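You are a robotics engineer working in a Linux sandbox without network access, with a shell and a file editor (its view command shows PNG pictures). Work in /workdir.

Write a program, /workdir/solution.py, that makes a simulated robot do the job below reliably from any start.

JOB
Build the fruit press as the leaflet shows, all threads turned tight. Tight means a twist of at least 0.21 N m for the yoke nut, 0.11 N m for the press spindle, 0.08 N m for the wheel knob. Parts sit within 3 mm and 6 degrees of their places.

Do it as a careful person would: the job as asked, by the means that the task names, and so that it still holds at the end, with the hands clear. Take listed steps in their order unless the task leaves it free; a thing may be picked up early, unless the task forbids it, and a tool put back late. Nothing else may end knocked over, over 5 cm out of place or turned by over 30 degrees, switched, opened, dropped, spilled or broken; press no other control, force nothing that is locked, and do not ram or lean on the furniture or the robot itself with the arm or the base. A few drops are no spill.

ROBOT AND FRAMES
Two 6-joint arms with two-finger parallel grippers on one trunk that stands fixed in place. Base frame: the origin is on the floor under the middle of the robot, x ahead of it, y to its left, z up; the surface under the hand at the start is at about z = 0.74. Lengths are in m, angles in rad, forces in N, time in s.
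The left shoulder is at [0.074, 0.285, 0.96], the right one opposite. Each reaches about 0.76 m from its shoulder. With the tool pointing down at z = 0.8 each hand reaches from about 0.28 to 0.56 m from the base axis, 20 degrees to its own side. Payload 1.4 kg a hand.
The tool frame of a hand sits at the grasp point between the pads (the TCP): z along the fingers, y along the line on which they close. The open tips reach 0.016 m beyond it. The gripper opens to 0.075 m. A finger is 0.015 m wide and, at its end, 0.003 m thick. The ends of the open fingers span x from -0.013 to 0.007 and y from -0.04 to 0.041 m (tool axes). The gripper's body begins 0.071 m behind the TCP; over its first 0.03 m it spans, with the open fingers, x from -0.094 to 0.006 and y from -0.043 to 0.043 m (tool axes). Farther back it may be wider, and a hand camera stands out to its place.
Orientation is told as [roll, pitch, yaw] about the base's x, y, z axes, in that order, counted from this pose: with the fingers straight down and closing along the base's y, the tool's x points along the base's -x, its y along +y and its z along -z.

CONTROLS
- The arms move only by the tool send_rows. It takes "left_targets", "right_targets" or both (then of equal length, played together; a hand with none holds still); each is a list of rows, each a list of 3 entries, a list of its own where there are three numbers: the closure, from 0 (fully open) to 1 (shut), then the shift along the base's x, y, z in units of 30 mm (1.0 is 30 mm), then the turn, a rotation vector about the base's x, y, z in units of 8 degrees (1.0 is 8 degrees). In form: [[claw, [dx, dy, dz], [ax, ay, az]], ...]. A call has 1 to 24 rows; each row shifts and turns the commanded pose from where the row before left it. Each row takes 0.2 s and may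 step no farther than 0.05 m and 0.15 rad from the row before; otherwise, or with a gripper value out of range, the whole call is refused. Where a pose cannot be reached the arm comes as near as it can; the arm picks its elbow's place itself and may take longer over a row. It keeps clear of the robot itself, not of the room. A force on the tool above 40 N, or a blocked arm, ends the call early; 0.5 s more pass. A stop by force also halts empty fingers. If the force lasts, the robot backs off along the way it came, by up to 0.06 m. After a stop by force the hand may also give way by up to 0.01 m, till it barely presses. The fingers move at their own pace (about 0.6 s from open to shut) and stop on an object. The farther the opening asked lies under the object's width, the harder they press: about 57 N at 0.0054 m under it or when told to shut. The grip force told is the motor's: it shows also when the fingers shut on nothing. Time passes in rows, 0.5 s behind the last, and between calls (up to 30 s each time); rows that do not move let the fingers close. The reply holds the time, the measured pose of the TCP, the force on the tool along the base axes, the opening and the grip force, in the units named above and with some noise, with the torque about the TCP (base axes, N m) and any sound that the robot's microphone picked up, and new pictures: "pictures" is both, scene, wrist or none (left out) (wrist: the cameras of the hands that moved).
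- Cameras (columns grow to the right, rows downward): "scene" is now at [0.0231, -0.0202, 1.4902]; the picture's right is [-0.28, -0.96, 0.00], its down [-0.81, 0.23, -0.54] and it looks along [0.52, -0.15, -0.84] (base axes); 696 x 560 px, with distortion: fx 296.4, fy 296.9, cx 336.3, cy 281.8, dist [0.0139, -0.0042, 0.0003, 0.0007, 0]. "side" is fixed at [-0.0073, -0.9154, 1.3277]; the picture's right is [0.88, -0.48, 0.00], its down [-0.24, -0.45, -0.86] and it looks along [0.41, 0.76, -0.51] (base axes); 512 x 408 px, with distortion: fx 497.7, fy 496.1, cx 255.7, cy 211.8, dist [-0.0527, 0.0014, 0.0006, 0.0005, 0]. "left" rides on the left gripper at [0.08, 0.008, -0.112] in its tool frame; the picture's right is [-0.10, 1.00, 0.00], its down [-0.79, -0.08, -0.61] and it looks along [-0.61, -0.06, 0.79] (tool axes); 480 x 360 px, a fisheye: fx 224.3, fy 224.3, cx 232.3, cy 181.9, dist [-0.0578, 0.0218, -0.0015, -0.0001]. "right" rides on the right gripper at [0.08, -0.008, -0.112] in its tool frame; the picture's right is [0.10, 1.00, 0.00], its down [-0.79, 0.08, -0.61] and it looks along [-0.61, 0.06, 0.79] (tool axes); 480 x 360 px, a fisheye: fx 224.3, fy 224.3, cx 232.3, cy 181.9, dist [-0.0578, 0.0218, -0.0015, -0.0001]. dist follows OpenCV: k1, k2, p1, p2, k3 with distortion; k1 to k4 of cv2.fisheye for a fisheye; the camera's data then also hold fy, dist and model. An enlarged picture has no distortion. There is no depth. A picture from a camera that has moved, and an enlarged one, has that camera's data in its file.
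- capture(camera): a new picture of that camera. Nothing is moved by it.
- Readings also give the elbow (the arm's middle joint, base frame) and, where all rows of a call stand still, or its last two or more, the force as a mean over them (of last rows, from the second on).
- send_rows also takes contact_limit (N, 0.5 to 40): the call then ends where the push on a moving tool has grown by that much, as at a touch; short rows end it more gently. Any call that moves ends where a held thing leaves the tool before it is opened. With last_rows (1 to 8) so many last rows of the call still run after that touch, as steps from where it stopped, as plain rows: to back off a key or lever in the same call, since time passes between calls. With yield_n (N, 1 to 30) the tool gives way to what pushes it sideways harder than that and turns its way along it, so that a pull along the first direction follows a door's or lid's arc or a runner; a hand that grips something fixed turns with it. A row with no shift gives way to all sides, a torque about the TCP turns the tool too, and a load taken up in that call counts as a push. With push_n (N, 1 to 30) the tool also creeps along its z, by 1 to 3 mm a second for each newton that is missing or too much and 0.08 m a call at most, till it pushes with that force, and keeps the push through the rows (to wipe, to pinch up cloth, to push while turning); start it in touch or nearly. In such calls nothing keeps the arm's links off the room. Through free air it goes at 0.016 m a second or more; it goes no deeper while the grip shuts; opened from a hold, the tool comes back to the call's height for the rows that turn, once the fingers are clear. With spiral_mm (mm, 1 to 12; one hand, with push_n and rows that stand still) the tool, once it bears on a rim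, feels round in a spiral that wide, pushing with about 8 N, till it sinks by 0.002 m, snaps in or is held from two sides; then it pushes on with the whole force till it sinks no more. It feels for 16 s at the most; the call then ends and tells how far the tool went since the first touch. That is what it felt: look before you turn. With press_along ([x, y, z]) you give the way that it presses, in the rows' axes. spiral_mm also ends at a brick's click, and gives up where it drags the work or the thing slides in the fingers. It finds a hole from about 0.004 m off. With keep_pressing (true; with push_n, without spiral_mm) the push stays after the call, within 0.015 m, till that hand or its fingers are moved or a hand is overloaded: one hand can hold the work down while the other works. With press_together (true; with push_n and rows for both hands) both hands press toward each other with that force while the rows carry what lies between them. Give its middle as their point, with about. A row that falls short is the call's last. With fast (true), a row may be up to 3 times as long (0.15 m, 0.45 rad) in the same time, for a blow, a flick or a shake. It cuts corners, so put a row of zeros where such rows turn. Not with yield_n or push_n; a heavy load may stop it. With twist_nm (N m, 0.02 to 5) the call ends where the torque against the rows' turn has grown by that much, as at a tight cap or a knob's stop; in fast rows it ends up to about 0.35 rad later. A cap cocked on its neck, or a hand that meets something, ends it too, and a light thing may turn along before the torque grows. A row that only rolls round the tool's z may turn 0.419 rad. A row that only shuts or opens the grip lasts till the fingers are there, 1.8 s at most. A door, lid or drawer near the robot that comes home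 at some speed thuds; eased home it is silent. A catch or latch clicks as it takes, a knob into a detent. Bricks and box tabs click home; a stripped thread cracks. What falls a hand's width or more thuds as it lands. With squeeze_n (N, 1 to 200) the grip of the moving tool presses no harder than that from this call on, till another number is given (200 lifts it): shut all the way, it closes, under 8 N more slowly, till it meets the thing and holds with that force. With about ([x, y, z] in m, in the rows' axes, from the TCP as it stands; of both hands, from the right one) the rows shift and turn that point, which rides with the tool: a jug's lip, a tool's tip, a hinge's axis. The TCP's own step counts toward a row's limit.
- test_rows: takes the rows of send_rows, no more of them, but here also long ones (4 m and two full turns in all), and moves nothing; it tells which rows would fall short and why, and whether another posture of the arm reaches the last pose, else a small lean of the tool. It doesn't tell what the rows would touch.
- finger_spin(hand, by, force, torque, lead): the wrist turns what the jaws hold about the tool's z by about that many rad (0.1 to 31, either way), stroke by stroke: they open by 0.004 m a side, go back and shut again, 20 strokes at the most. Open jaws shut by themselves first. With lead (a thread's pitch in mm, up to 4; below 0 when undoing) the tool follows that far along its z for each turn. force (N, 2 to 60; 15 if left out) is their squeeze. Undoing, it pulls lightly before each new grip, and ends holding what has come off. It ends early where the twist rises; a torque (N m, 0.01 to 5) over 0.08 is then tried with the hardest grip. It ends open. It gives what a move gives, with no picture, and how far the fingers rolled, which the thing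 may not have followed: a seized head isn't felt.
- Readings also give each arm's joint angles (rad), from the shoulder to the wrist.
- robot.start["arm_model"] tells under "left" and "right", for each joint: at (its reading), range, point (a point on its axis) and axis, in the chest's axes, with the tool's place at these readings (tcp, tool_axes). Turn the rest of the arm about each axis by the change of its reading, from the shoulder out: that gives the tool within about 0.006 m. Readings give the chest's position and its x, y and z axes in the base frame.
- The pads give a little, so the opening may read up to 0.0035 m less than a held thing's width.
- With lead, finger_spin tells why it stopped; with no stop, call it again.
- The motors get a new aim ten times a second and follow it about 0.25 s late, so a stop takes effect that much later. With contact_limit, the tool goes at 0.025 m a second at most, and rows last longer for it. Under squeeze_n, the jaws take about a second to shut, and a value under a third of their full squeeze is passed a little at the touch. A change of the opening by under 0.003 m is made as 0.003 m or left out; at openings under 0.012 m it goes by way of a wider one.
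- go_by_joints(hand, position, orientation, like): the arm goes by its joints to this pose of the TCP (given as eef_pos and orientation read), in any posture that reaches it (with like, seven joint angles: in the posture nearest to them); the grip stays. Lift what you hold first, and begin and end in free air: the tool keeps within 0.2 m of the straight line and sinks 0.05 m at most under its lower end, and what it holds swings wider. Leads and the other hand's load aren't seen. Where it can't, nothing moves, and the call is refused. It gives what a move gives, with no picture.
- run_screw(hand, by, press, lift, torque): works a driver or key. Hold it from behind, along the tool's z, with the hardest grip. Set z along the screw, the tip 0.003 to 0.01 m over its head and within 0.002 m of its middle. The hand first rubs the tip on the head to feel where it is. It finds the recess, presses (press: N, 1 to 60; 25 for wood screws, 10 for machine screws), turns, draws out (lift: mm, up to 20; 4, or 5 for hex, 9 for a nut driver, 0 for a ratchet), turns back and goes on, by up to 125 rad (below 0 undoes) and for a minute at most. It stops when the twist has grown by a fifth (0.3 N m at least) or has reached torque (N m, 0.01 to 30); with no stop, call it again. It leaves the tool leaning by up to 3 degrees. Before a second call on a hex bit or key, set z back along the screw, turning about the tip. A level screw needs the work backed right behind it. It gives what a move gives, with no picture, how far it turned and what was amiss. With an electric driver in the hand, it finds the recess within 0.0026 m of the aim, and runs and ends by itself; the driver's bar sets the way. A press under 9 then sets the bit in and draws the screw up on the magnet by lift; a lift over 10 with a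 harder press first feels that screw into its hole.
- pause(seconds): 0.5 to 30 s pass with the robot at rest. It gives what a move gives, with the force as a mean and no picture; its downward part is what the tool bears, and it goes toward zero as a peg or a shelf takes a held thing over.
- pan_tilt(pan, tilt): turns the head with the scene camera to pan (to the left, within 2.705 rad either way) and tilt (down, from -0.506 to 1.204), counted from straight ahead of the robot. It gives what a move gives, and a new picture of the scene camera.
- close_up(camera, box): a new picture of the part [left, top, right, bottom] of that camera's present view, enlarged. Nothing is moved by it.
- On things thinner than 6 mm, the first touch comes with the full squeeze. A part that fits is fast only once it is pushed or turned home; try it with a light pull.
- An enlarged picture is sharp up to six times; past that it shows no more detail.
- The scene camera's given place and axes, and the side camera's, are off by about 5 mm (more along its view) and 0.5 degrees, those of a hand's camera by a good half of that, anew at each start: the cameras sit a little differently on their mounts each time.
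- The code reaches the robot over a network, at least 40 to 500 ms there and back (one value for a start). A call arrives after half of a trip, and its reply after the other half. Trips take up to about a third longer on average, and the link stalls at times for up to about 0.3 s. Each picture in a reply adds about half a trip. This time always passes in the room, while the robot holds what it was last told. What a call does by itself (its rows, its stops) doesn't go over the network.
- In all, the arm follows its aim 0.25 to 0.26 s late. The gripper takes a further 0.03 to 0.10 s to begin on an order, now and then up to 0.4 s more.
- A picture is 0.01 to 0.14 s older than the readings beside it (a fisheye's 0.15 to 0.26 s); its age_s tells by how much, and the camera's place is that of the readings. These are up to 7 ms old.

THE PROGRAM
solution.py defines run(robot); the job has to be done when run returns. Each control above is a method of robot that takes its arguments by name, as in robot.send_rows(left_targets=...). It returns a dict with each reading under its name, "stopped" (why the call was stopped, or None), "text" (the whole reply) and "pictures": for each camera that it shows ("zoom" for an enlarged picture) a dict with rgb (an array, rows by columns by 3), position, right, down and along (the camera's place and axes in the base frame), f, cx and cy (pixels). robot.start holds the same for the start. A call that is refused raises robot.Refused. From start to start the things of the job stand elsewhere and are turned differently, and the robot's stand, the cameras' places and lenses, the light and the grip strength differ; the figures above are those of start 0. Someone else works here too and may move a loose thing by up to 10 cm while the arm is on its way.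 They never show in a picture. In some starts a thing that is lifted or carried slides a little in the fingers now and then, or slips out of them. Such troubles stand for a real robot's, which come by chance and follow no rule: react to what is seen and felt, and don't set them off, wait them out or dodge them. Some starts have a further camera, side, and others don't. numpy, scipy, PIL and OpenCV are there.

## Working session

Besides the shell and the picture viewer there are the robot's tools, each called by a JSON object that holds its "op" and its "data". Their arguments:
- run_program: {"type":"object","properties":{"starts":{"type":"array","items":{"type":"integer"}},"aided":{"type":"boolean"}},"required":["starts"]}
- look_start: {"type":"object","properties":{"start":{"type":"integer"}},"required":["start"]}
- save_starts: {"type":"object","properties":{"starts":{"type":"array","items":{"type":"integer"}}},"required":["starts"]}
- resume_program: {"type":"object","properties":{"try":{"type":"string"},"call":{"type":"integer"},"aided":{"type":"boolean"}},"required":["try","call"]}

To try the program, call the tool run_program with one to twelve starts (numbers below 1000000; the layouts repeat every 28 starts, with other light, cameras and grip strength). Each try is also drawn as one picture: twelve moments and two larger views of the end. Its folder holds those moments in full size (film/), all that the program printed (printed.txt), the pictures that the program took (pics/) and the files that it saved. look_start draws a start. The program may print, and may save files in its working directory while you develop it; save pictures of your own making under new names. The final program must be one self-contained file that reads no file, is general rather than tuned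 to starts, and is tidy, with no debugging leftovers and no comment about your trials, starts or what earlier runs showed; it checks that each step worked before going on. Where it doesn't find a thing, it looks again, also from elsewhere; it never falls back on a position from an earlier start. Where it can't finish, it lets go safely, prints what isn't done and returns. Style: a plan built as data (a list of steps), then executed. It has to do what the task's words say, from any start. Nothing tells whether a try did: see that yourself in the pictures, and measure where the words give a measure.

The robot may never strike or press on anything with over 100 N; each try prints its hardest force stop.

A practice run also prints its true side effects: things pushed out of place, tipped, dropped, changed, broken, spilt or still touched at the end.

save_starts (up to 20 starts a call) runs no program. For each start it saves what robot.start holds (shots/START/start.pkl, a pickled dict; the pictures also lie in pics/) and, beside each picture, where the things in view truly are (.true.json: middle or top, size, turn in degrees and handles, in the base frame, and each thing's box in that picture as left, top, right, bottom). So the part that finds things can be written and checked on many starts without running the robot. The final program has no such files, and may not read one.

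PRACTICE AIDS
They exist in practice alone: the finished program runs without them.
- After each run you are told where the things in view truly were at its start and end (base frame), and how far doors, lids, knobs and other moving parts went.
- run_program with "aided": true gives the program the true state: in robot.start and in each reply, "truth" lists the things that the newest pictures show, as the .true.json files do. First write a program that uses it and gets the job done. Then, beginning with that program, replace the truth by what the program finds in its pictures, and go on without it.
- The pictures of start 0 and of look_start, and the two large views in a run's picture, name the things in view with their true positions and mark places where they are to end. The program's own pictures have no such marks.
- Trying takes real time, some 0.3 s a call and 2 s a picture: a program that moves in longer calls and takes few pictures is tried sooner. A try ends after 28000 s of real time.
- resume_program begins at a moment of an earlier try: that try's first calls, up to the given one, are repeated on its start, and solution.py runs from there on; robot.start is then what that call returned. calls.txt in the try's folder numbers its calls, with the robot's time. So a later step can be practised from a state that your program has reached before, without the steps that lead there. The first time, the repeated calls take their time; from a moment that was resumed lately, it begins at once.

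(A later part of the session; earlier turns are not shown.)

```bash
cd /workdir; cat src/a_geometry.py src/b_solids.py src/c_parts.py
```

```text
"""Builds the fruit press of the leaflet with a two-armed robot.

Every part has a solid model whose edges are fitted to the pictures. The head camera finds the parts; the hand
cameras measure where a hand truly is, how a part lies in it and where it has to go. The job is a list of steps
(see make_plan); each step is checked before the next one begins.

Hand frame: origin at the grasp point, x away from the hand's camera, y along the closing line, z up the fingers.
"""
import itertools
from dataclasses import dataclass, field

import cv2
import numpy as np
from scipy.spatial import ConvexHull
from scipy.spatial.transform import Rotation

MM = 0.001
DEG = np.pi / 180
UP = np.array([0.0, 0.0, 1.0])
TABLE_Z = 0.74
HANDS = ('left', 'right')

inv = np.linalg.inv
norm = np.linalg.norm


class Failed(Exception):
    """Something that the job needs did not work."""


# ---------------------------------------------------------------- poses

def rx(a):
    c, s = np.cos(a), np.sin(a)
    return np.array([[1, 0, 0], [0, c, -s], [0, s, c]])


def ry(a):
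    c, s = np.cos(a), np.sin(a)
    return np.array([[c, 0, s], [0, 1, 0], [-s, 0, c]])


def rz(a):
    c, s = np.cos(a), np.sin(a)
    return np.array([[c, -s, 0], [s, c, 0], [0, 0, 1]])


def rexp(vector):
    return cv2.Rodrigues(np.array(vector, float))[0]


def rlog(R):
    return Rotation.from_matrix(R).as_rotvec()


def pose(p=(0, 0, 0), R=None):
    T = np.eye(4)
    T[:3, 3] = p
    if R is not None:
        T[:3, :3] = R
    return T


def flat(x, y, yaw=0.0, z=TABLE_Z):
    return pose((x, y, z), rz(yaw))


def shifted(T, by):
    return pose(T[:3, 3] + by, T[:3, :3])


def raised(T, by):
    return shifted(T, UP * by)


def apply(T, points):
    return np.asarray(points, float) @ T[:3, :3].T + T[:3, 3]


def offset(twist):
    return pose(twist[:3], rexp(twist[3:]))


def twist_of(T):
    return np.r_[T[:3, 3], rlog(T[:3, :3])]


def adjoint(T):
    """Turns a small twist in the frame T into one in the frame that T is given in."""
    R = T[:3, :3]
    return np.block([[R, np.cross(T[:3, 3], R.T).T], [np.zeros((3, 3)), R]])


def blend(A, B, share):
    turn = rlog(B[:3, :3] @ A[:3, :3].T)
    return pose(A[:3, 3] + share * (B[:3, 3] - A[:3, 3]), rexp(share * turn) @ A[:3, :3])


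def yaw_of(T):
    return np.arctan2(T[1, 0] - T[0, 1], T[0, 0] + T[1, 1])


def tilt_of(T):
    return np.arccos(np.clip(T[2, 2], -1, 1))


def wrap(angle, period=2 * np.pi):
    return (angle + period / 2) % period - period / 2


def heading(angle):
    return np.array([np.cos(angle), np.sin(angle), 0.0])


def bearing(vector):
    return np.arctan2(vector[1], vector[0])


# ---------------------------------------------------------------- arm kinematics
# Joints, alike for both arms: azimuth, shoulder, elbow, wrist pitch, wrist side tilt, roll.

SHOULDER = {'left': np.array([0.06, 0.3, 0.96]), 'right': np.array([0.06, -0.3, 0.96])}
WRIST = np.array([0.044, 0.0, 0.1663])
UPPER_ARM, FOREARM, FOREARM_BEND, WRIST_LINK = 0.264, np.hypot(0.245, 0.06), np.arctan2(0.245, 0.06), 0.074
STRAIGHT_ELBOW = np.pi / 2 - FOREARM_BEND
JOINT_LOW = np.array([-2.58, -1.5359, STRAIGHT_ELBOW + 0.15, -1.5359, -1.5359, -2.0595])
JOINT_HIGH = np.array([2.58, 2.0595, 3.0543, 1.5359, 1.5359, 2.0595])


def chain(hand, q):
    """The hand's pose, and a point on and the direction of each joint's axis."""
    turn, pitch = rz(q[0]), q[1] + q[2] + q[3] - np.pi
    shoulder = SHOULDER[hand] + turn @ [0.02, 0, 0]
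    elbow = shoulder + turn @ ry(q[1]) @ UP * UPPER_ARM
    knuckle = elbow + turn @ ry(q[1] + q[2] - STRAIGHT_ELBOW) @ UP * FOREARM
    link = turn @ ry(pitch)
    wrist = knuckle - link[:, 2] * WRIST_LINK
    R = link @ rx(q[4]) @ rz(q[5])
    points = np.array([SHOULDER[hand], shoulder, elbow, knuckle, wrist, wrist])
    axes = np.array([UP, turn[:, 1], turn[:, 1], turn[:, 1], link[:, 0], R[:, 2]])
    return pose(wrist - R @ WRIST, R), points, axes


def forward(hand, q):
    return chain(hand, q)[0]


def jacobian(hand, q):
    """How the grasp point moves and the hand turns with each joint, in the base's axes."""
    T, points, axes = chain(hand, q)
    return np.vstack([np.cross(axes, T[:3, 3] - points).T, axes.T])


def inverse(hand, T):
    """Joint angles for one or many poses of the hand; beyond the arm's length the elbow comes out bent backwards."""
    wrist = T[..., :3, 3] + T[..., :3, :3] @ WRIST - SHOULDER[hand]
    azimuth = np.arctan2(wrist[..., 1], wrist[..., 0])
    c, s = np.cos(azimuth)[..., None], np.sin(azimuth)[..., None]
    outward, across = c * T[..., 0, :3] + s * T[..., 1, :3], c * T[..., 1, :3] - s * T[..., 0, :3]
    pitch = np.arctan2(outward[..., 2], T[..., 2, 2])
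    x = np.hypot(wrist[..., 0], wrist[..., 1]) - 0.02 + WRIST_LINK * np.sin(pitch)
    z = wrist[..., 2] + WRIST_LINK * np.cos(pitch)
    cosine = (x * x + z * z - UPPER_ARM ** 2 - FOREARM ** 2) / (2 * UPPER_ARM * FOREARM)
    bend = np.arccos(np.clip(cosine, -1, 1)) - np.sqrt(np.maximum(2 * cosine - 2, 0))
    shoulder = np.arctan2(x, z) - np.arctan2(FOREARM * np.sin(bend), UPPER_ARM + FOREARM * np.cos(bend))
    elbow = bend + STRAIGHT_ELBOW
    return np.stack([azimuth, shoulder, elbow, pitch + np.pi - shoulder - elbow,
                     -np.arcsin(np.clip(across[..., 2], -1, 1)), np.arctan2(across[..., 0], across[..., 1])], -1)


def joint_room(q):
    """How far the nearest joint is from its end (rad); below zero out of reach."""
    return np.minimum(q - JOINT_LOW, JOINT_HIGH - q).min(-1)

# ---------------------------------------------------------------- solid models (given in mm, kept in m)

EDGE_STEP = 1.2 * MM


def polygon(corners, apothem, phase=0.0):
    """A regular polygon; one of its sides faces the direction phase."""
    angles = phase + (np.arange(corners) + 0.5) * 2 * np.pi / corners
    return np.c_[np.cos(angles), np.sin(angles)] * apothem / np.cos(np.pi / corners)


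def rectangle(length, width):
    return np.array([[1, 1], [-1, 1], [-1, -1], [1, -1]]) * [length / 2, width / 2]


def at(x=0.0, y=0.0, z=0.0, R=None):
    return pose(np.array([x, y, z]) * MM, R)


def line_points(a, b):
    count = max(1, int(norm(b - a) / EDGE_STEP))
    points = a + np.outer((np.arange(count) + 0.5) / count, b - a)
    return np.c_[points, np.tile((b - a) / norm(b - a), (count, 1))]


def outline_points(outline, z):
    if np.isscalar(outline):
        count = max(12, int(2 * np.pi * outline / EDGE_STEP))
        angles = np.arange(count) * 2 * np.pi / count
        c, s = np.cos(angles), np.sin(angles)
        return np.c_[outline * c, outline * s, np.full(count, z), -s, c, np.zeros(count)]
    corners = np.c_[outline, np.full(len(outline), z)]
    return np.vstack([line_points(a, b) for a, b in zip(corners, np.roll(corners, -1, 0))])


def side_planes(outline, inscribed):
    if np.isscalar(outline):
        corners = 12 if outline < 10 * MM else 32
        outline = polygon(corners, outline * (np.cos(np.pi / corners) if inscribed else 1))
    along = np.roll(outline, -1, 0) - outline
    normals = np.c_[along[:, 1], -along[:, 0]] / norm(along, axis=1, keepdims=True)
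    return np.c_[normals, np.zeros(len(outline)), -(normals * outline).sum(1)]


@dataclass
class Solid:
    """A convex body less an optional convex hole, both as planes (n, d) with n.p + d < 0 inside."""
    planes: np.ndarray
    hole: np.ndarray
    edges: np.ndarray        # rows of a point and a direction, on edges that show in pictures
    skin: np.ndarray         # points on its surface
    barrel: tuple = None     # ends and radius of a round side, whose outline depends on the view

    def __post_init__(self):
        self.centre = (self.skin.min(0) + self.skin.max(0)) / 2
        self.radius = norm(self.skin - self.centre, axis=1).max()

    def mark(self, radius, places):
        """Adds the edges of round holes that only need to be seen."""
        rim = outline_points(radius * MM, 0)
        self.edges = np.vstack([self.edges] + [np.c_[apply(place, rim[:, :3]), rim[:, 3:]] for place in places])

    def moved(self, T):
        edges = np.c_[apply(T, self.edges[:, :3]), self.edges[:, 3:] @ T[:3, :3].T]
        return Solid(self.planes @ inv(T), None if self.hole is None else self.hole @ inv(T), edges,
                     apply(T, self.skin), self.barrel and (*apply(T, self.barrel[:2]), self.barrel[2]))

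    def depth(self, points):
        """About how deep the points lie inside; below zero outside."""
        depth = -(points @ self.planes[:, :3].T + self.planes[:, 3]).max(1)
        return depth if self.hole is None else np.minimum(depth, (points @ self.hole[:, :3].T + self.hole[:, 3]).max(1))

    def heights(self, T, x, y):
        """With the solid at T: the height of its top over the points (x, y), or -inf where it is not."""
        def sides(planes):
            planes = planes @ inv(T)
            return x[..., None] * planes[:, 0] + y[..., None] * planes[:, 1] + planes[:, 3], planes[:, 2]
        level, slope = sides(self.planes)
        z = -level / np.where(np.abs(slope) < 1e-6, 1e-6, slope)
        top = np.where(slope > -1e-6, z, np.inf).min(-1)
        there = top > np.where(slope <= -1e-6, z, -np.inf).max(-1)
        if self.hole is not None and abs(T[2, 2]) > 0.99:
            level, slope = sides(self.hole)
            there &= (level + np.where(there, top, 0)[..., None] * slope).max(-1) > 0
        return np.where(there, top, -np.inf)

    def hides(self, points, eye):
        """Which of the points it hides from the eye."""
        def span(planes, margin):
            start = points @ planes[:, :3].T + planes[:, 3] + margin
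            rate = planes[:, :3] @ eye + planes[:, 3] + margin - start
            crossing = -start / np.where(np.abs(rate) < 1e-9, 1e-9, rate)
            return (np.where(rate <= -1e-9, crossing, 0).max(1).clip(0),
                    np.where(rate > -1e-9, crossing, 1).min(1).clip(max=1))
        enter, leave = span(self.planes, 0.15 * MM)
        inside = (leave - enter).clip(0)
        if self.hole is not None:
            hole_enter, hole_leave = span(self.hole, -0.15 * MM)
            inside -= (np.minimum(leave, hole_leave) - np.maximum(enter, hole_enter)).clip(0)
        return inside * norm(points - eye, axis=1) > 0.1 * MM


def prism(outline, z0, z1, hole=None, place=None, show='tbsTBS'):
    """An upright prism of a polygon or a circle (its radius).

    show names the edges to look for in pictures: top, bottom and side, in capitals those of the hole."""
    z0, z1 = z0 * MM, z1 * MM
    edges, skin, barrel = [np.zeros((0, 6))], [], None
    for shape, letters in ((outline, 'tbs'), (hole, 'TBS')):
        if shape is None:
            continue
        shape = shape * MM
        edges += [outline_points(shape, z) for z, letter in zip((z1, z0), letters) if letter in show]
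        skin += [outline_points(shape, z)[::3, :3] for z in np.linspace(z0, z1, 2 + int((z1 - z0) / 0.006))]
        if letters[2] in show and not np.isscalar(shape):
            edges += [line_points(np.r_[corner, z0], np.r_[corner, z1]) for corner in shape]
        elif letters[2] == 's' and 's' in show:
            barrel = (UP * z0, UP * z1, shape)
    planes = np.vstack([side_planes(outline * MM, True), [0, 0, 1, -z1], [0, 0, -1, z0]])
    solid = Solid(planes, None if hole is None else side_planes(hole * MM, False), np.vstack(edges), np.vstack(skin),
                  barrel)
    return solid if place is None else solid.moved(place)


def hull(corners):
    """The convex hull of the corners, with no edges to look for."""
    corners = np.array(corners, float) * MM
    planes = np.unique(ConvexHull(corners).equations.round(7), axis=0)
    skin = np.vstack([line_points(a, b)[::4, :3] for a, b in itertools.combinations(corners, 2)] + [corners])
    skin = skin[(skin @ planes[:, :3].T + planes[:, 3]).max(1) > -0.2 * MM]
    skin = skin[np.unique((skin / 0.004).round(), axis=0, return_index=True)[1]]
    return Solid(planes, None, np.zeros((0, 6)), np.vstack([skin, corners]))


def wire(corners):
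    """A line through the corners that shows in pictures and hides nothing."""
    edges = np.vstack([line_points(a * MM, b * MM) for a, b in zip(corners, corners[1:])])
    return Solid(np.array([[0.0, 0, 0, 1]]), None, edges, edges[:, :3])


class Shape:
    """A rigid union of solids. Its origin is the middle of its foot."""

    def __init__(self, solids):
        self.solids = solids
        self.edges = np.vstack([solid.edges for solid in solids])
        self.skin = np.vstack([solid.skin for solid in solids])
        self.centre = (self.skin.min(0) + self.skin.max(0)) / 2
        self.radius = norm(self.skin - self.centre, axis=1).max()
        self.height = self.skin[:, 2].max()

    def cloud(self, step):
        """Points all over its surface, about that far apart."""
        grid = np.stack(np.meshgrid(*map(np.arange, self.skin.min(0) + 1e-4, self.skin.max(0), [step] * 3)), -1)
        grid = grid.reshape(-1, 3)
        depth = np.max([solid.depth(grid) for solid in self.solids], 0)
        points = np.vstack([self.skin[::-1], grid[(depth > 0) & (depth < step)]])
        return points[np.unique((points / step * 1.3).round(), axis=0, return_index=True)[1]]

    def edges_from(self, eye):
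        rows = [self.edges]
        for low, high, radius in (solid.barrel for solid in self.solids if solid.barrel):
            axis = (high - low) / norm(high - low)
            toward = eye - low - axis * np.dot(eye - low, axis)
            cosine = radius / max(norm(toward), 1e-9)
            if cosine < 0.7:
                toward /= norm(toward)
                for side in (-1, 1):
                    out = radius * (cosine * toward + side * np.sqrt(1 - cosine ** 2) * np.cross(axis, toward))
                    rows.append(line_points(low + out, high + out))
        return np.vstack(rows)

    def hides(self, points, eye):
        rays = points - eye
        rays /= norm(rays, axis=1, keepdims=True)
        hidden = np.zeros(len(points), bool)

        def passing(thing, among):
            toward = thing.centre - eye
            return among[toward @ toward - (rays[among] @ toward) ** 2 < thing.radius ** 2]
        near = passing(self, np.arange(len(points)))
        for solid in self.solids if len(near) else ():
            some = passing(solid, near[~hidden[near]])
            if len(some):
                hidden[some] = solid.hides(points[some], eye)
        return hidden


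# ---------------------------------------------------------------- the parts (mm)

POST_X, POST_SHOULDER, STUD_TOP, DISH_FLOOR = 94.2, 145.0, 172.0, 21.5
SIEVE_FLOOR, SIEVE_TOP, STAVE_RING, STAVE_LENGTH = 4.0, 17.5, 49.3, 76.0
HOOP_SKIRT, BLOCK_TOP, CAP_SOCKET, CAP_HEIGHT, YOKE_TOP, BUSH_TOP = 12.0, 84.0, 10.0, 17.0, 16.0, 24.0
THREAD_FOOT, HEX_FOOT, HEX_TOP, SQUARE_TOP, SPINDLE_TOP, WHEEL_TOP = 33.5, 64.2, 82.5, 94.8, 108.0, 12.1
HUB_TOP, RACK_FLOOR, HOLDER_FLOOR = 13.0, 8.0, 7.5

# log(red / green) and log(blue / green), less the table's; how far they may stray; how pale they may get
COLOURS = {'table': (0, 0, 0.12, 0), 'cream': (0.14, -0.23, 0.07, 0.7), 'steel': (0.12, -0.13, 0.05, 0.8),
           'green': (-0.42, -0.25, 0.2, 0.5), 'wood': (0.41, -0.52, 0.11, 0.55), 'brown': (0.42, -0.33, 0.12, 0.6),
           'copper': (0.62, -0.55, 0.14, 0.4), 'brass': (0.32, -1.1, 0.17, 0.35), 'red': (1.4, -0.3, 0.3, 0.45),
           'black': (0.1, -0.1, 0.12, 0.7)}


def around(count, place, phase=0.0):
    """Copies of a place, evenly turned about z."""
    return [at(R=rz(phase + 2 * np.pi * k / count)) @ place for k in range(count)]


def base_shape():
    """Which of its two like sides bears the spout is left open."""
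    solids = [prism(79.8, 18.5, 33, 75.1, show='tT'), prism(75.1, 3, DISH_FLOOR, show='t')]
    solids += [prism(rectangle(4.4, 11), DISH_FLOOR, 25.6, place=place, show='tb')
               for place in around(4, at(64.4), np.pi / 4)]
    for side in around(2, at()):
        solids += [prism(5, 0, 22, place=side @ at(0, -80, 17, rx(np.pi / 2)), show=''),
                   prism(rectangle(31.4, 28.5), 0, 20.8, place=side @ at(93.7), show='tb'),
                   prism(7.4, 20.8, POST_SHOULDER, place=side @ at(POST_X)),
                   prism(3.8, POST_SHOULDER, STUD_TOP, place=side @ at(POST_X), show='ts')]
    return Shape(solids)


def sieve_shape():
    side = np.array([[44.5, 12.4], [53.5, 12.4]])
    wedge = np.vstack([side, (side * [1, -1] @ rz(np.pi / 5)[:2, :2].T)[::-1]])
    solids = [prism(60.6, 0, SIEVE_FLOOR, show='t'),
              prism(polygon(10, 56.6), SIEVE_FLOOR, SIEVE_TOP, polygon(10, 55.4), show='tbsT'),
              prism(polygon(10, 44.2), SIEVE_FLOOR, SIEVE_TOP, polygon(10, 43), show='tTBS')]
    solids += [prism(wedge, SIEVE_FLOOR, 16, place=place, show='t') for place in around(10, at())]
    return Shape(solids)


def rack_shape():
    return Shape([prism(rectangle(95.7, 272.4), 0, RACK_FLOOR, show='b'),
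                  prism(rectangle(46.5, 272.4), RACK_FLOOR, 23.7, show='ts')]
                 + [prism(rectangle(14.9, 272.4), RACK_FLOOR, 23.7, place=place, show='ts')
                    for place in around(2, at(40.4))])


def yoke_shape():
    bar = prism(rectangle(214.3, 26), 0, YOKE_TOP)
    bar.mark(4.4, around(2, at(POST_X, z=YOKE_TOP)))
    return Shape([bar, prism(12.6, YOKE_TOP, BUSH_TOP, 8.8, show='tbsT')])


def spindle_shape():
    return Shape([prism(5.8, 0, THREAD_FOOT, show='bs'), prism(6.9, THREAD_FOOT, HEX_FOOT, show='s'),
                  prism(polygon(6, 10.8), HEX_FOOT, HEX_TOP), prism(rectangle(9, 9), HEX_TOP, SQUARE_TOP),
                  prism(2.4, SQUARE_TOP, SPINDLE_TOP)])


def wheel_shape():
    return Shape([prism(45.8, 0, WHEEL_TOP, 36.1), prism(rectangle(20, 20), 0, HUB_TOP, rectangle(10.2, 10.2))]
                 + [prism(rectangle(26.5, 7.2), 2.9, 9.5, place=place, show='tb') for place in around(4, at(23.2))])


def pinch(x, y, z, axis_deg, width):
    """A place for the pads: a frame between them whose y is the closing line, and the width there."""
    return at(x, y, z, rz((axis_deg - 90) * DEG)), width * MM


@dataclass(eq=False)
class Kind:
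    """What is known of a part before it is seen."""
    name: str
    shape: Shape
    colours: tuple
    looks: int               # turns about z at which it looks the same; 0 where it is round
    folds: int               # turns about z at which it fits the hand and its place
    pinches: tuple = ()
    twins: int = 1           # further turns at which it looks much the same
    rests: tuple = ()        # how it may lie after a fall
    makeshifts: tuple = ()   # pinches that only do for bringing it to where it is taken anew
    topples: bool = False    # whether it stands badly on the bare table


BASE = Kind('base', base_shape(), ('cream', 'green', 'steel'), 2, 2,
            tuple(pinch(*77.5 * heading(angle * DEG)[:2], 31, angle, 4.7) for angle in range(30, 151, 10)), 2)
SIEVE = Kind('sieve', sieve_shape(), ('steel',), 10, 10, (pinch(49.8, 0, 15, 0, 13.6),))
STAVE = Kind('stave', Shape([prism(rectangle(7.8, 23.6), 0, STAVE_LENGTH)]), ('wood',), 2, 2,
             (pinch(0, 0, 70, 0, 8),), makeshifts=(pinch(0, 0, 68, 90, 23.6),), topples=True)
HOOP = Kind('hoop', Shape([prism(polygon(10, 58.4), HOOP_SKIRT, 14.9, polygon(10, 45.6), show='tTB'),
                           prism(polygon(10, 58.4), 0, HOOP_SKIRT, polygon(10, 55), show='bs')]),
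            ('steel',), 10, 10, (pinch(52.2, 0, 13, 0, 12.7),))
BLOCK = Kind('block', Shape([prism(40.1, 0, 13.5), prism(13.8, 13.5, BLOCK_TOP)]), ('wood',), 0, 24,
             (pinch(0, 0, 76, 0, 27.6),))
CAP = Kind('cap', Shape([prism(17.1, 0, CAP_HEIGHT)]), ('copper',), 0, 24, (pinch(0, 0, 12, 0, 34.2),))
YOKE = Kind('yoke', yoke_shape(), ('green', 'brass'), 2, 2, (pinch(0, 0, 11, 90, 26),),
            makeshifts=(pinch(0, 0, 23, 0, 25.2), pinch(28, 0, 12, 90, 26), pinch(45, 0, 12, 90, 26)))
NUT = Kind('nut', Shape([prism(14.9, 0, 13.6, 4.1, show='tbsT')]), ('brass',), 0, 24, (pinch(0, 0, 11, 0, 29.8),))
SPINDLE = Kind('spindle', spindle_shape(), ('steel',), 2, 6, (pinch(0, 0, 75, 0, 21.6),), 12, topples=True)
WHEEL = Kind('wheel', wheel_shape(), ('red',), 4, 4, (pinch(29, 29, 11, 45, 9.7),))
KNOB = Kind('knob', Shape([prism(13.1, 0, 14.2), prism(9, 13.2, 14.2, show='t')]), ('black',), 0, 24,
            (pinch(0, 0, 11, 0, 26.2),))
RACK = Kind('rack', rack_shape(), ('brown', 'wood'), 2, 2)
HOLDER = Kind('holder', Shape([prism(rectangle(59.2, 59.2), 0, HOLDER_FLOOR, show='tb'),
                               prism(15.7, HOLDER_FLOOR, 33.4, 6.4, show='tbsT')]), ('brown',), 4, 4)

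LEAST_MATCH = {BASE: 0.45, RACK: 0.5, SIEVE: 0.5, HOOP: 0.6, BLOCK: 0.7, YOKE: 0.7, HOLDER: 0.5, WHEEL: 0.55, CAP: 0.78,
               NUT: 0.62, KNOB: 0.72, STAVE: 0.7, SPINDLE: 0.6}      # share of edges that have to be in a picture
RACK_SLOTS = [at(row, 55 * k, RACK_FLOOR) for row in (-28.1, 28.1) for k in range(-2, 3)]
```

```bash
cd /workdir; cat src/d_vision.py src/e_survey.py
```

```text
# ---------------------------------------------------------------- pictures

class View:
    """A picture with its camera."""

    def __init__(self, picture):
        self.rgb = picture['rgb']
        self.size = np.array(self.rgb.shape[1::-1])
        self.focal = np.array([picture['f'], picture.get('fy', picture['f'])])
        self.centre = np.array([picture['cx'], picture['cy']])
        self.model, self.dist = picture.get('model'), picture.get('dist')
        u, _, v = np.linalg.svd(np.c_[picture['right'], picture['down'], picture['along']])
        self.pose = pose(picture['position'], u @ v)
        smooth = cv2.GaussianBlur(self.rgb.astype(np.float32), (0, 0), 0.7)
        self.gx = cv2.Sobel(smooth, cv2.CV_32F, 1, 0, scale=1 / 8)
        self.gy = cv2.Sobel(smooth, cv2.CV_32F, 0, 1, scale=1 / 8)
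        self.faint = max(1.5, 1.7 * np.median(np.sqrt((self.gx ** 2 + self.gy ** 2).sum(2))[::3, ::3]))
        self._edge_maps = {}

    def _pixels(self, local):
        k = self.dist
        if self.model == 'fisheye':
            r = norm(local[..., :2], axis=-1, keepdims=True) + 1e-12
            angle = np.arctan2(r, local[..., 2:])
            plane = local[..., :2] / r * angle * np.polyval([*k[::-1], 1], angle ** 2)
        else:
            plane = local[..., :2] / np.maximum(local[..., 2:], 1e-3)
            if self.model == 'radial':
                a, b = plane[..., :1], plane[..., 1:]
                r2 = np.minimum(a * a + b * b, 3)
                plane = plane * (1 + k[0] * r2 + k[1] * r2 * r2) + np.concatenate(
                    [2 * k[2] * a * b + k[3] * (r2 + 2 * a * a), k[2] * (r2 + 2 * b * b) + 2 * k[3] * a * b], -1)
        return plane * self.focal + self.centre

    def project(self, points):
        return self._pixels((np.asarray(points, float) - self.pose[:3, 3]) @ self.pose[:3, :3])

    def slopes(self, points):
        """The points' pixels, and how these move with the points (n by 2 by 3)."""
        pixels = self.project(points)
        return pixels, np.stack([(self.project(points + step) - pixels) / 1e-5 for step in np.eye(3) * 1e-5], -1)

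    def inside(self, pixels, border=3):
        within = ((pixels >= border) & (pixels <= self.size - 1 - border)).all(-1)
        if self.model == 'fisheye':
            within &= norm((pixels - self.centre) / self.focal, axis=-1) < 1.02
        return within

    def colours(self, pixels):
        where = np.clip(np.round(pixels).astype(int), 0, self.size - 1)
        return self.rgb[where[..., 1], where[..., 0]].astype(float)

    def _strength(self, across2, along2):
        power = np.maximum(across2 - 2 * along2, 0)
        return power / (power + 4 * self.faint ** 2) * (power > self.faint ** 2)

    def edges_across(self, pixels, normals, reach, keep=4):
        """The strongest edges on a line through each pixel: their offsets along the normal, and strengths."""
        steps = np.arange(-reach - 1, reach + 1.01, 0.5, dtype=np.float32)
        grid = (pixels[:, None] + steps[:, None] * normals[:, None]).astype(np.float32)
        gx, gy = (cv2.remap(g, grid, None, cv2.INTER_CUBIC) for g in (self.gx, self.gy))
        nx, ny = normals[:, :1, None].astype(np.float32), normals[:, 1:, None].astype(np.float32)
        across, along = ((gx * nx + gy * ny) ** 2).sum(2), ((gy * nx - gx * ny) ** 2).sum(2)
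        before, here, after = across[:, :-2], across[:, 1:-1], across[:, 2:]
        strength = self._strength(here, along[:, 1:-1]) * ((here >= before) & (here > after))
        where = steps[1:-1] + 0.25 * (after - before) / np.maximum(2 * here - before - after, 1e-6)
        best = np.argsort(-strength * (1 - 0.3 * (steps[1:-1] / reach) ** 2), 1)[:, :keep]
        return np.take_along_axis(where, best, 1).clip(-99, 99), np.take_along_axis(strength, best, 1)

    def edge_maps(self, width=3):
        """For eight directions, how much each pixel's neighbourhood stands out by an edge across that direction."""
        if width not in self._edge_maps:
            xx, xy, yy = (self.gx ** 2).sum(2), (self.gx * self.gy).sum(2), (self.gy ** 2).sum(2)
            maps = []
            for angle in np.arange(8) * np.pi / 8:
                c, s = np.float32(np.cos(angle)), np.float32(np.sin(angle))
                across = c * c * xx + 2 * c * s * xy + s * s * yy
                edges = self._strength(across, 1.5 * (xx + yy - across)).astype(np.float32)
                near = cv2.GaussianBlur(cv2.dilate(edges, np.ones((width, width))), (0, 0), width / 3)
                maps.append(near - 0.5 * cv2.blur(near, (7 * width, 7 * width)))
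            self._edge_maps[width] = np.pad(np.array(maps), ((0, 0), (1, 1), (1, 1)))
        return self._edge_maps[width]


# ---------------------------------------------------------------- fitting models to a picture

@dataclass(eq=False)
class Freedom:
    """How far something may lie from where it is thought to be: columns of spread are twists in the pivot frame."""
    pivot: np.ndarray
    spread: np.ndarray

    def motion(self, amounts):
        return self.pivot @ offset(self.spread @ amounts) @ inv(self.pivot)

    def rates(self, points):
        """How the points move with each column (n by 3 by columns)."""
        shifts, turns = self.pivot[:3, :3] @ self.spread[:3], self.pivot[:3, :3] @ self.spread[3:]
        return shifts + np.cross(turns.T, (points - self.pivot[:3, 3])[:, None]).transpose(0, 2, 1)


def freedom(pivot, shift_mm, turn_deg):
    spread = np.diag(np.r_[np.broadcast_to(shift_mm, 3) * MM, np.broadcast_to(turn_deg, 3) * DEG])
    return Freedom(pivot, spread[:, spread.any(0)])


@dataclass(eq=False)
class Item:
    """A shape in a fit. It moves with its freedoms; one that rides on the hand keeps its place in the picture."""
    shape: Shape
    pose: np.ndarray
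    freedoms: tuple = ()
    rides: bool = False
    seen: int = 0            # edge points in view
    match: float = 0.0       # share of them that lie on an edge of the picture


def hidden(points, eye, items):
    """Which points the items hide from the eye."""
    behind = np.zeros(len(points), bool)
    for item in items:
        back = inv(item.pose)
        behind[~behind] = item.shape.hides(apply(back, points[~behind]), apply(back, eye))
    return behind


class Fit:
    """Moves a camera and some items, within their freedoms, till the items' edges lie on those of a picture."""
    SPACING = 3.0            # px between edge points
    NOISE = 1.2              # px; allows for errors that neighbouring points share

    def __init__(self, view, items, camera=None, screens=(), after=None):
        """after: a fit of other items to the same picture, whose result is taken as given."""
        self.view, self.items, self.camera, self.screens = view, items, camera, list(screens)
        self.columns, count = (dict(after.columns), len(after.amounts)) if after else ({}, 0)
        for free in ([camera] if camera else []) + [f for item in items for f in item.freedoms]:
            if free not in self.columns:
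                self.columns[free] = slice(count, count + free.spread.shape[1])
                count += free.spread.shape[1]
        self.amounts, self.covariance, self.score = np.zeros(count), np.eye(count), 0.0
        if after:
            known = len(after.amounts)
            self.amounts[:known], self.covariance[:known, :known] = after.amounts, after.covariance
        self.expected, self.sureness = self.amounts.copy(), inv(self.covariance)

    def start_from(self, other):
        for free in self.columns.keys() & other.columns.keys():
            self.amounts[self.columns[free]] = other.amounts[other.columns[free]]
        return self

    def moved(self, free):
        return free.motion(self.amounts[self.columns[free]]) if free else np.eye(4)

    def pose_of(self, item):
        """The item's fitted pose; for one that rides, as it would be with the camera unmoved."""
        T = item.pose
        for free in item.freedoms[::-1]:
            T = self.moved(free) @ T
        return T

    def _apparent(self, item):
        return self.pose_of(item) if item.rides else inv(self.moved(self.camera)) @ self.pose_of(item)

    def _sample(self):
        """Picks the edge points that are in view."""
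        eye, poses = self.view.pose[:3, 3], [self._apparent(item) for item in self.items + self.screens]
        local, owner = [], []
        for index, (item, T) in enumerate(zip(self.items, poses)):
            edges = item.shape.edges_from(apply(inv(T), eye))
            scale = self.view.focal[0] / norm(apply(T, item.shape.centre) - eye)
            edges = edges[::max(1, int(round(self.SPACING / (scale * EDGE_STEP))))]
            points = apply(T, edges[:, :3])
            rays = (points - eye) / norm(points - eye, axis=1, keepdims=True)
            good = self.view.inside(self.view.project(points)) & (rays @ self.view.pose[:3, 2] > 0.2)
            good &= np.abs((rays * (edges[:, 3:] @ T[:3, :3].T)).sum(1)) < 0.96
            local.append(edges[good])
            owner.append(np.full(good.sum(), index))
        self.local, self.owner = np.vstack(local), np.concatenate(owner)
        visible = ~hidden(self._points()[0], eye, [Item(item.shape, T) for item, T in zip(self.items + self.screens, poses)])
        self.local, self.owner = self.local[visible], self.owner[visible]
        return len(self.owner) >= 8

    def count(self):
        """How many edge points are in view."""
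        self._sample()
        return len(self.owner)

    def _points(self):
        poses = np.array([self._apparent(item) for item in self.items])[self.owner]
        return (np.einsum('nij,nj->ni', poses[:, :3, :3], self.local[:, :3]) + poses[:, :3, 3],
                np.einsum('nij,nj->ni', poses[:, :3, :3], self.local[:, 3:]))

    def _linearise(self):
        """The points' pixels, the edges' normals there, and how the pixels move with the amounts."""
        points, directions = self._points()
        pixels, slopes = self.view.slopes(points)
        along = np.einsum('nij,nj->ni', slopes, directions)
        normals = np.c_[-along[:, 1], along[:, 0]] / (norm(along, axis=1, keepdims=True) + 1e-12)
        rates = np.zeros((len(points), 3, len(self.amounts)))
        camera = self.moved(self.camera)
        for index, item in enumerate(self.items):
            mine = np.flatnonzero(self.owner == index)
            for free in item.freedoms if len(mine) else ():
                rates[mine, :, self.columns[free]] = (free.rates(points[mine]) if item.rides else
                                                      camera[:3, :3].T @ free.rates(apply(camera, points[mine])))
        if self.camera:
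            fixed = ~np.array([item.rides for item in self.items])[self.owner]
            rates[fixed, :, self.columns[self.camera]] = -self.camera.rates(points[fixed])
        return pixels, normals, slopes @ rates

    def refine(self, reaches=(5, 2.5), resample=True):
        """Pulls the edges onto those of the picture, from as many pixels away as the first reach."""
        for reach in reaches:
            if resample and not self._sample():
                self.score = 0.0
                for item in self.items:
                    item.seen, item.match = 0, 0.0
                return self
            pixels, normals, rates = self._linearise()
            where, strength = self.view.edges_across(pixels, normals, reach)
            J, start = np.einsum('ni,nik->nk', normals, rates), self.amounts.copy()
            for width in np.geomspace(reach / 1.7, 0.7, 7):
                misses = where - (J @ (self.amounts - start))[:, None]
                pull = strength * np.exp(-0.5 * (misses / width) ** 2)
                weight = pull.sum(1) / (pull.sum(1) + 0.15) / max(self.NOISE, width) ** 2
                miss = (pull * misses).sum(1) / (pull.sum(1) + 1e-9)
                information = J.T @ (J * weight[:, None]) + self.sureness
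                self.amounts = self.amounts + np.linalg.solve(
                    information, J.T @ (weight * miss) - self.sureness @ (self.amounts - self.expected))
        self.covariance = inv(information)
        misses = where - (J @ (self.amounts - start))[:, None]
        self.hits = (np.minimum(2 * strength, 1) * np.exp(-0.5 * (misses / 0.9) ** 2)).max(1)
        surprise = self.amounts - self.expected
        self.score = self.hits.sum() - 0.25 * len(self.hits) - 0.5 * surprise @ self.sureness @ surprise
        for index, item in enumerate(self.items):
            mine = self.hits[self.owner == index]
            item.seen, item.match = len(mine), mine.mean() if len(mine) else 0.0
        return self

    def search(self, tries=4, budget=12000):
        """Tries a grid over the freedoms that move the picture most, then refines the best places."""
        if not self._sample():
            return self.refine()
        pixels, normals, rates = (a[::max(1, len(self.owner) // 350)] for a in self._linearise())
        spread = np.linalg.cholesky(inv(self.sureness))
        _, sizes, ways = np.linalg.svd(rates.reshape(-1, len(spread)) @ spread / np.sqrt(len(pixels)), False)
        step = 2.0
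        while np.prod(2 * np.floor(2.7 * sizes / step) + 1) > budget:
            step *= 1.1
        counts = np.floor(2.7 * sizes / step).astype(int)
        used = np.flatnonzero(counts)
        if not len(used):
            return self.refine()
        grid = np.array(list(itertools.product(*(range(-n, n + 1) for n in counts[used]))), float)
        strides = spread @ ways[used].T * step / sizes[used]
        sigmas = norm(grid * step / sizes[used], axis=1)
        grid, sigmas = grid[sigmas < 3.3], sigmas[sigmas < 3.3]
        shifts = (rates @ strides).astype(np.float32) @ grid.T.astype(np.float32)
        columns, rows = (np.clip(shifts[:, k] + (pixels[:, k, None] + 1.5).astype(np.float32), 0,
                                 self.view.size[k] + 1).astype(np.int32) for k in (0, 1))
        direction = np.round(np.arctan2(normals[:, 1], normals[:, 0]) / (np.pi / 8)).astype(int) % 8
        maps = self.view.edge_maps(2 * int(max(1, step / 2.5)) + 1)
        scores = maps[direction[:, None], rows, columns].mean(0) - 0.002 * sigmas ** 2
        start, results, top = self.amounts, [], scores.max()
        for _ in range(tries):
            best = scores.argmax()
            if results and scores[best] < 0.7 * top:
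                break
            self.amounts = start + strides @ grid[best]
            self.refine((max(4, 1.5 * step), max(3, 0.8 * step), 2.5), resample=False)
            results.append((self.score, self.amounts))
            scores[norm(grid - grid[best], axis=1) < 2.5] = -9
        self.amounts = max(results, key=lambda result: result[0])[1]
        return self.refine((3, 2))

    @property
    def match(self):
        return sum(item.match * item.seen for item in self.items) / max(1, sum(item.seen for item in self.items))


# ---------------------------------------------------------------- finding things in a wide picture

def ground_grid(step, z=TABLE_Z):
    """Points on the table's plane, as far as any arm reaches."""
    x, y = np.meshgrid(np.arange(0.08, 0.9, step), np.arange(-0.8, 0.8, step), indexing='ij')
    points = np.c_[x.ravel(), y.ravel(), np.full(x.size, z)]
    return points[np.min([norm(points[:, :2] - SHOULDER[hand][:2], axis=1) for hand in HANDS], 0) < 0.8]


def stitched(tiles):
    """One picture out of enlarged pictures from one place."""
    f = np.mean([tile['f'] for tile in tiles])
    boxes = np.array([(np.array([[0, 0], tile['rgb'].shape[1::-1]]) - [tile['cx'], tile['cy']]) * f / tile['f']
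                      for tile in tiles])
    low = boxes[:, 0].min(0)
    size = tuple((boxes[:, 1].max(0) - low).astype(int).tolist())
    rgb = np.zeros((size[1], size[0], 3), np.uint8)
    for tile, box in zip(tiles, boxes):
        warp = np.c_[np.eye(2) * f / tile['f'], box[0] - low]
        cv2.warpAffine(tile['rgb'], warp, size, rgb, cv2.INTER_CUBIC, cv2.BORDER_TRANSPARENT)
    return {**tiles[0], 'rgb': rgb, 'f': f, 'cx': -low[0], 'cy': -low[1]}


class Palette:
    """The colours of a picture, counted from that of the table, which is what most of the work area shows."""

    def __init__(self, view):
        self.masks = {}
        logs = np.log(cv2.GaussianBlur(view.rgb.astype(np.float32), (0, 0), 1.0) + 3)
        self.chroma, self.light = logs[..., [0, 2]] - logs[..., 1:2], logs[..., 1]
        pixels = view.project(ground_grid(0.008))
        columns, rows = pixels[view.inside(pixels)].round().astype(int).T
        lit = self.light[rows, columns] > np.percentile(self.light[rows, columns], 80) - 0.6
        chroma, light = self.chroma[rows, columns][lit], self.light[rows, columns][lit]
        blueness = chroma[:, 1] - chroma[:, 0]
        table = np.abs(blueness - np.percentile(blueness, 80)) < 0.07
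        self.chroma -= np.median(chroma[table], 0)
        self.light -= np.median(light[table])

    def mask(self, names):
        """How much each pixel is like one of these colours, which bright light may bleach."""
        if not self.masks.keys() >= set(names):
            for name in set(names) - self.masks.keys():
                colour, spread = np.float32(COLOURS[name][:2]), COLOURS[name][2]
                strength = np.clip(self.chroma @ colour / max(colour @ colour, 1e-6), COLOURS[name][3], 1.3)
                stray = ((self.chroma - strength[..., None] * colour) ** 2).sum(2)
                self.masks[name] = np.exp(-0.5 * stray / (spread * (0.5 + 0.5 * strength)) ** 2)
                if name == 'black':
                    self.masks[name] *= self.light < cv2.blur(self.light, (61, 61)) - 0.3
        return np.max([self.masks[name] for name in names], 0)


def outline_from_above(shape, rest):
    """Edge points, points on the top, and points on the table around it, for a shape that lies in the pose rest."""
    edges = np.c_[apply(rest, shape.edges[:, :3]), shape.edges[:, 3:] @ rest[:3, :3].T]
    eye = apply(inv(rest), UP * 5)
    edges = edges[~shape.hides(shape.edges[:, :3], eye) & (np.abs(edges[:, 5]) < 0.7)]
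    skin = apply(rest, shape.skin)
    low, high = skin.min(0)[:2] - 0.012, skin.max(0)[:2] + 0.012
    x, y = np.random.default_rng(0).uniform(low, high, (1500, 2)).T
    z = np.max([solid.heights(rest, x, y) for solid in shape.solids], 0)
    tops, beside = np.c_[x, y, z][z > 0], np.c_[x, y, 0 * x][z <= 0]
    return edges[np.linspace(0, len(edges) - 1, 70).astype(int)], tops[:40], beside[:25]


def candidates(view, mask, shape, rest, looks, places, count=4):
    """The likeliest poses of a shape on the table, by its colour's mask and by the picture's edges."""
    edges, tops, beside = outline_from_above(shape, rest)
    reach = norm(tops[:, :2], axis=1).max()
    turns = [rz(yaw) for yaw in (np.arange(0, 2 * np.pi / looks, min(0.25, 0.005 / reach)) if looks else [0])]
    places = places[view.inside(view.project(places))]
    if not len(places):
        return []
    maps, mask = view.edge_maps(), np.pad(mask, 1)

    def scores(places, turns, by_edges):
        pixels, slopes = (a.astype(np.float32) for a in view.slopes(places))

        def cells(points):
            where = (slopes.reshape(-1, 3) @ points.T.astype(np.float32)).reshape(len(places), 2, -1) + pixels[..., None]
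            return tuple(np.clip(where[:, k] + 1.5, 0, view.size[k] + 1).astype(np.int32) for k in (1, 0))
        rows = []
        for turn in turns:
            rows.append(0.4 * mask[cells(tops @ turn.T)].mean(1) - 0.4 * mask[cells(beside @ turn.T)].mean(1))
            if by_edges:
                along = slopes @ turn @ edges[:, 3:].T
                direction = np.round(np.arctan2(along[:, 0], -along[:, 1]) / (np.pi / 8)).astype(int) % 8
                rows[-1] += maps[(direction, *cells(edges[:, :3] @ turn.T))].mean(1)
        return np.array(rows)
    places = places[np.argsort(-scores(places, turns[::4], False).max(0))[:500]]
    places = (places[:, None] + np.array(list(itertools.product((-2, 2), (-2, 2), (0,)))) * MM).reshape(-1, 3)
    table, found = scores(places, turns, True), []
    for _ in range(count):
        turn, place = np.unravel_index(table.argmax(), table.shape)
        found.append(pose(places[place], turns[turn]) @ rest)
        table[:, norm(places - places[place], axis=1) < min(0.5 * reach, 0.012)] = -9
    return found


def colour_share(view, mask, shape, T, rest, screens):
    """How much of the visible top of a shape at T has its colour."""
    points = apply(T @ inv(rest), outline_from_above(shape, rest)[1])
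    pixels = view.project(points[~hidden(points, view.pose[:3, 3], screens)])
    return mask[tuple(pixels[view.inside(pixels)].round().astype(int).T[::-1])].sum() / max(len(pixels), 10)
```

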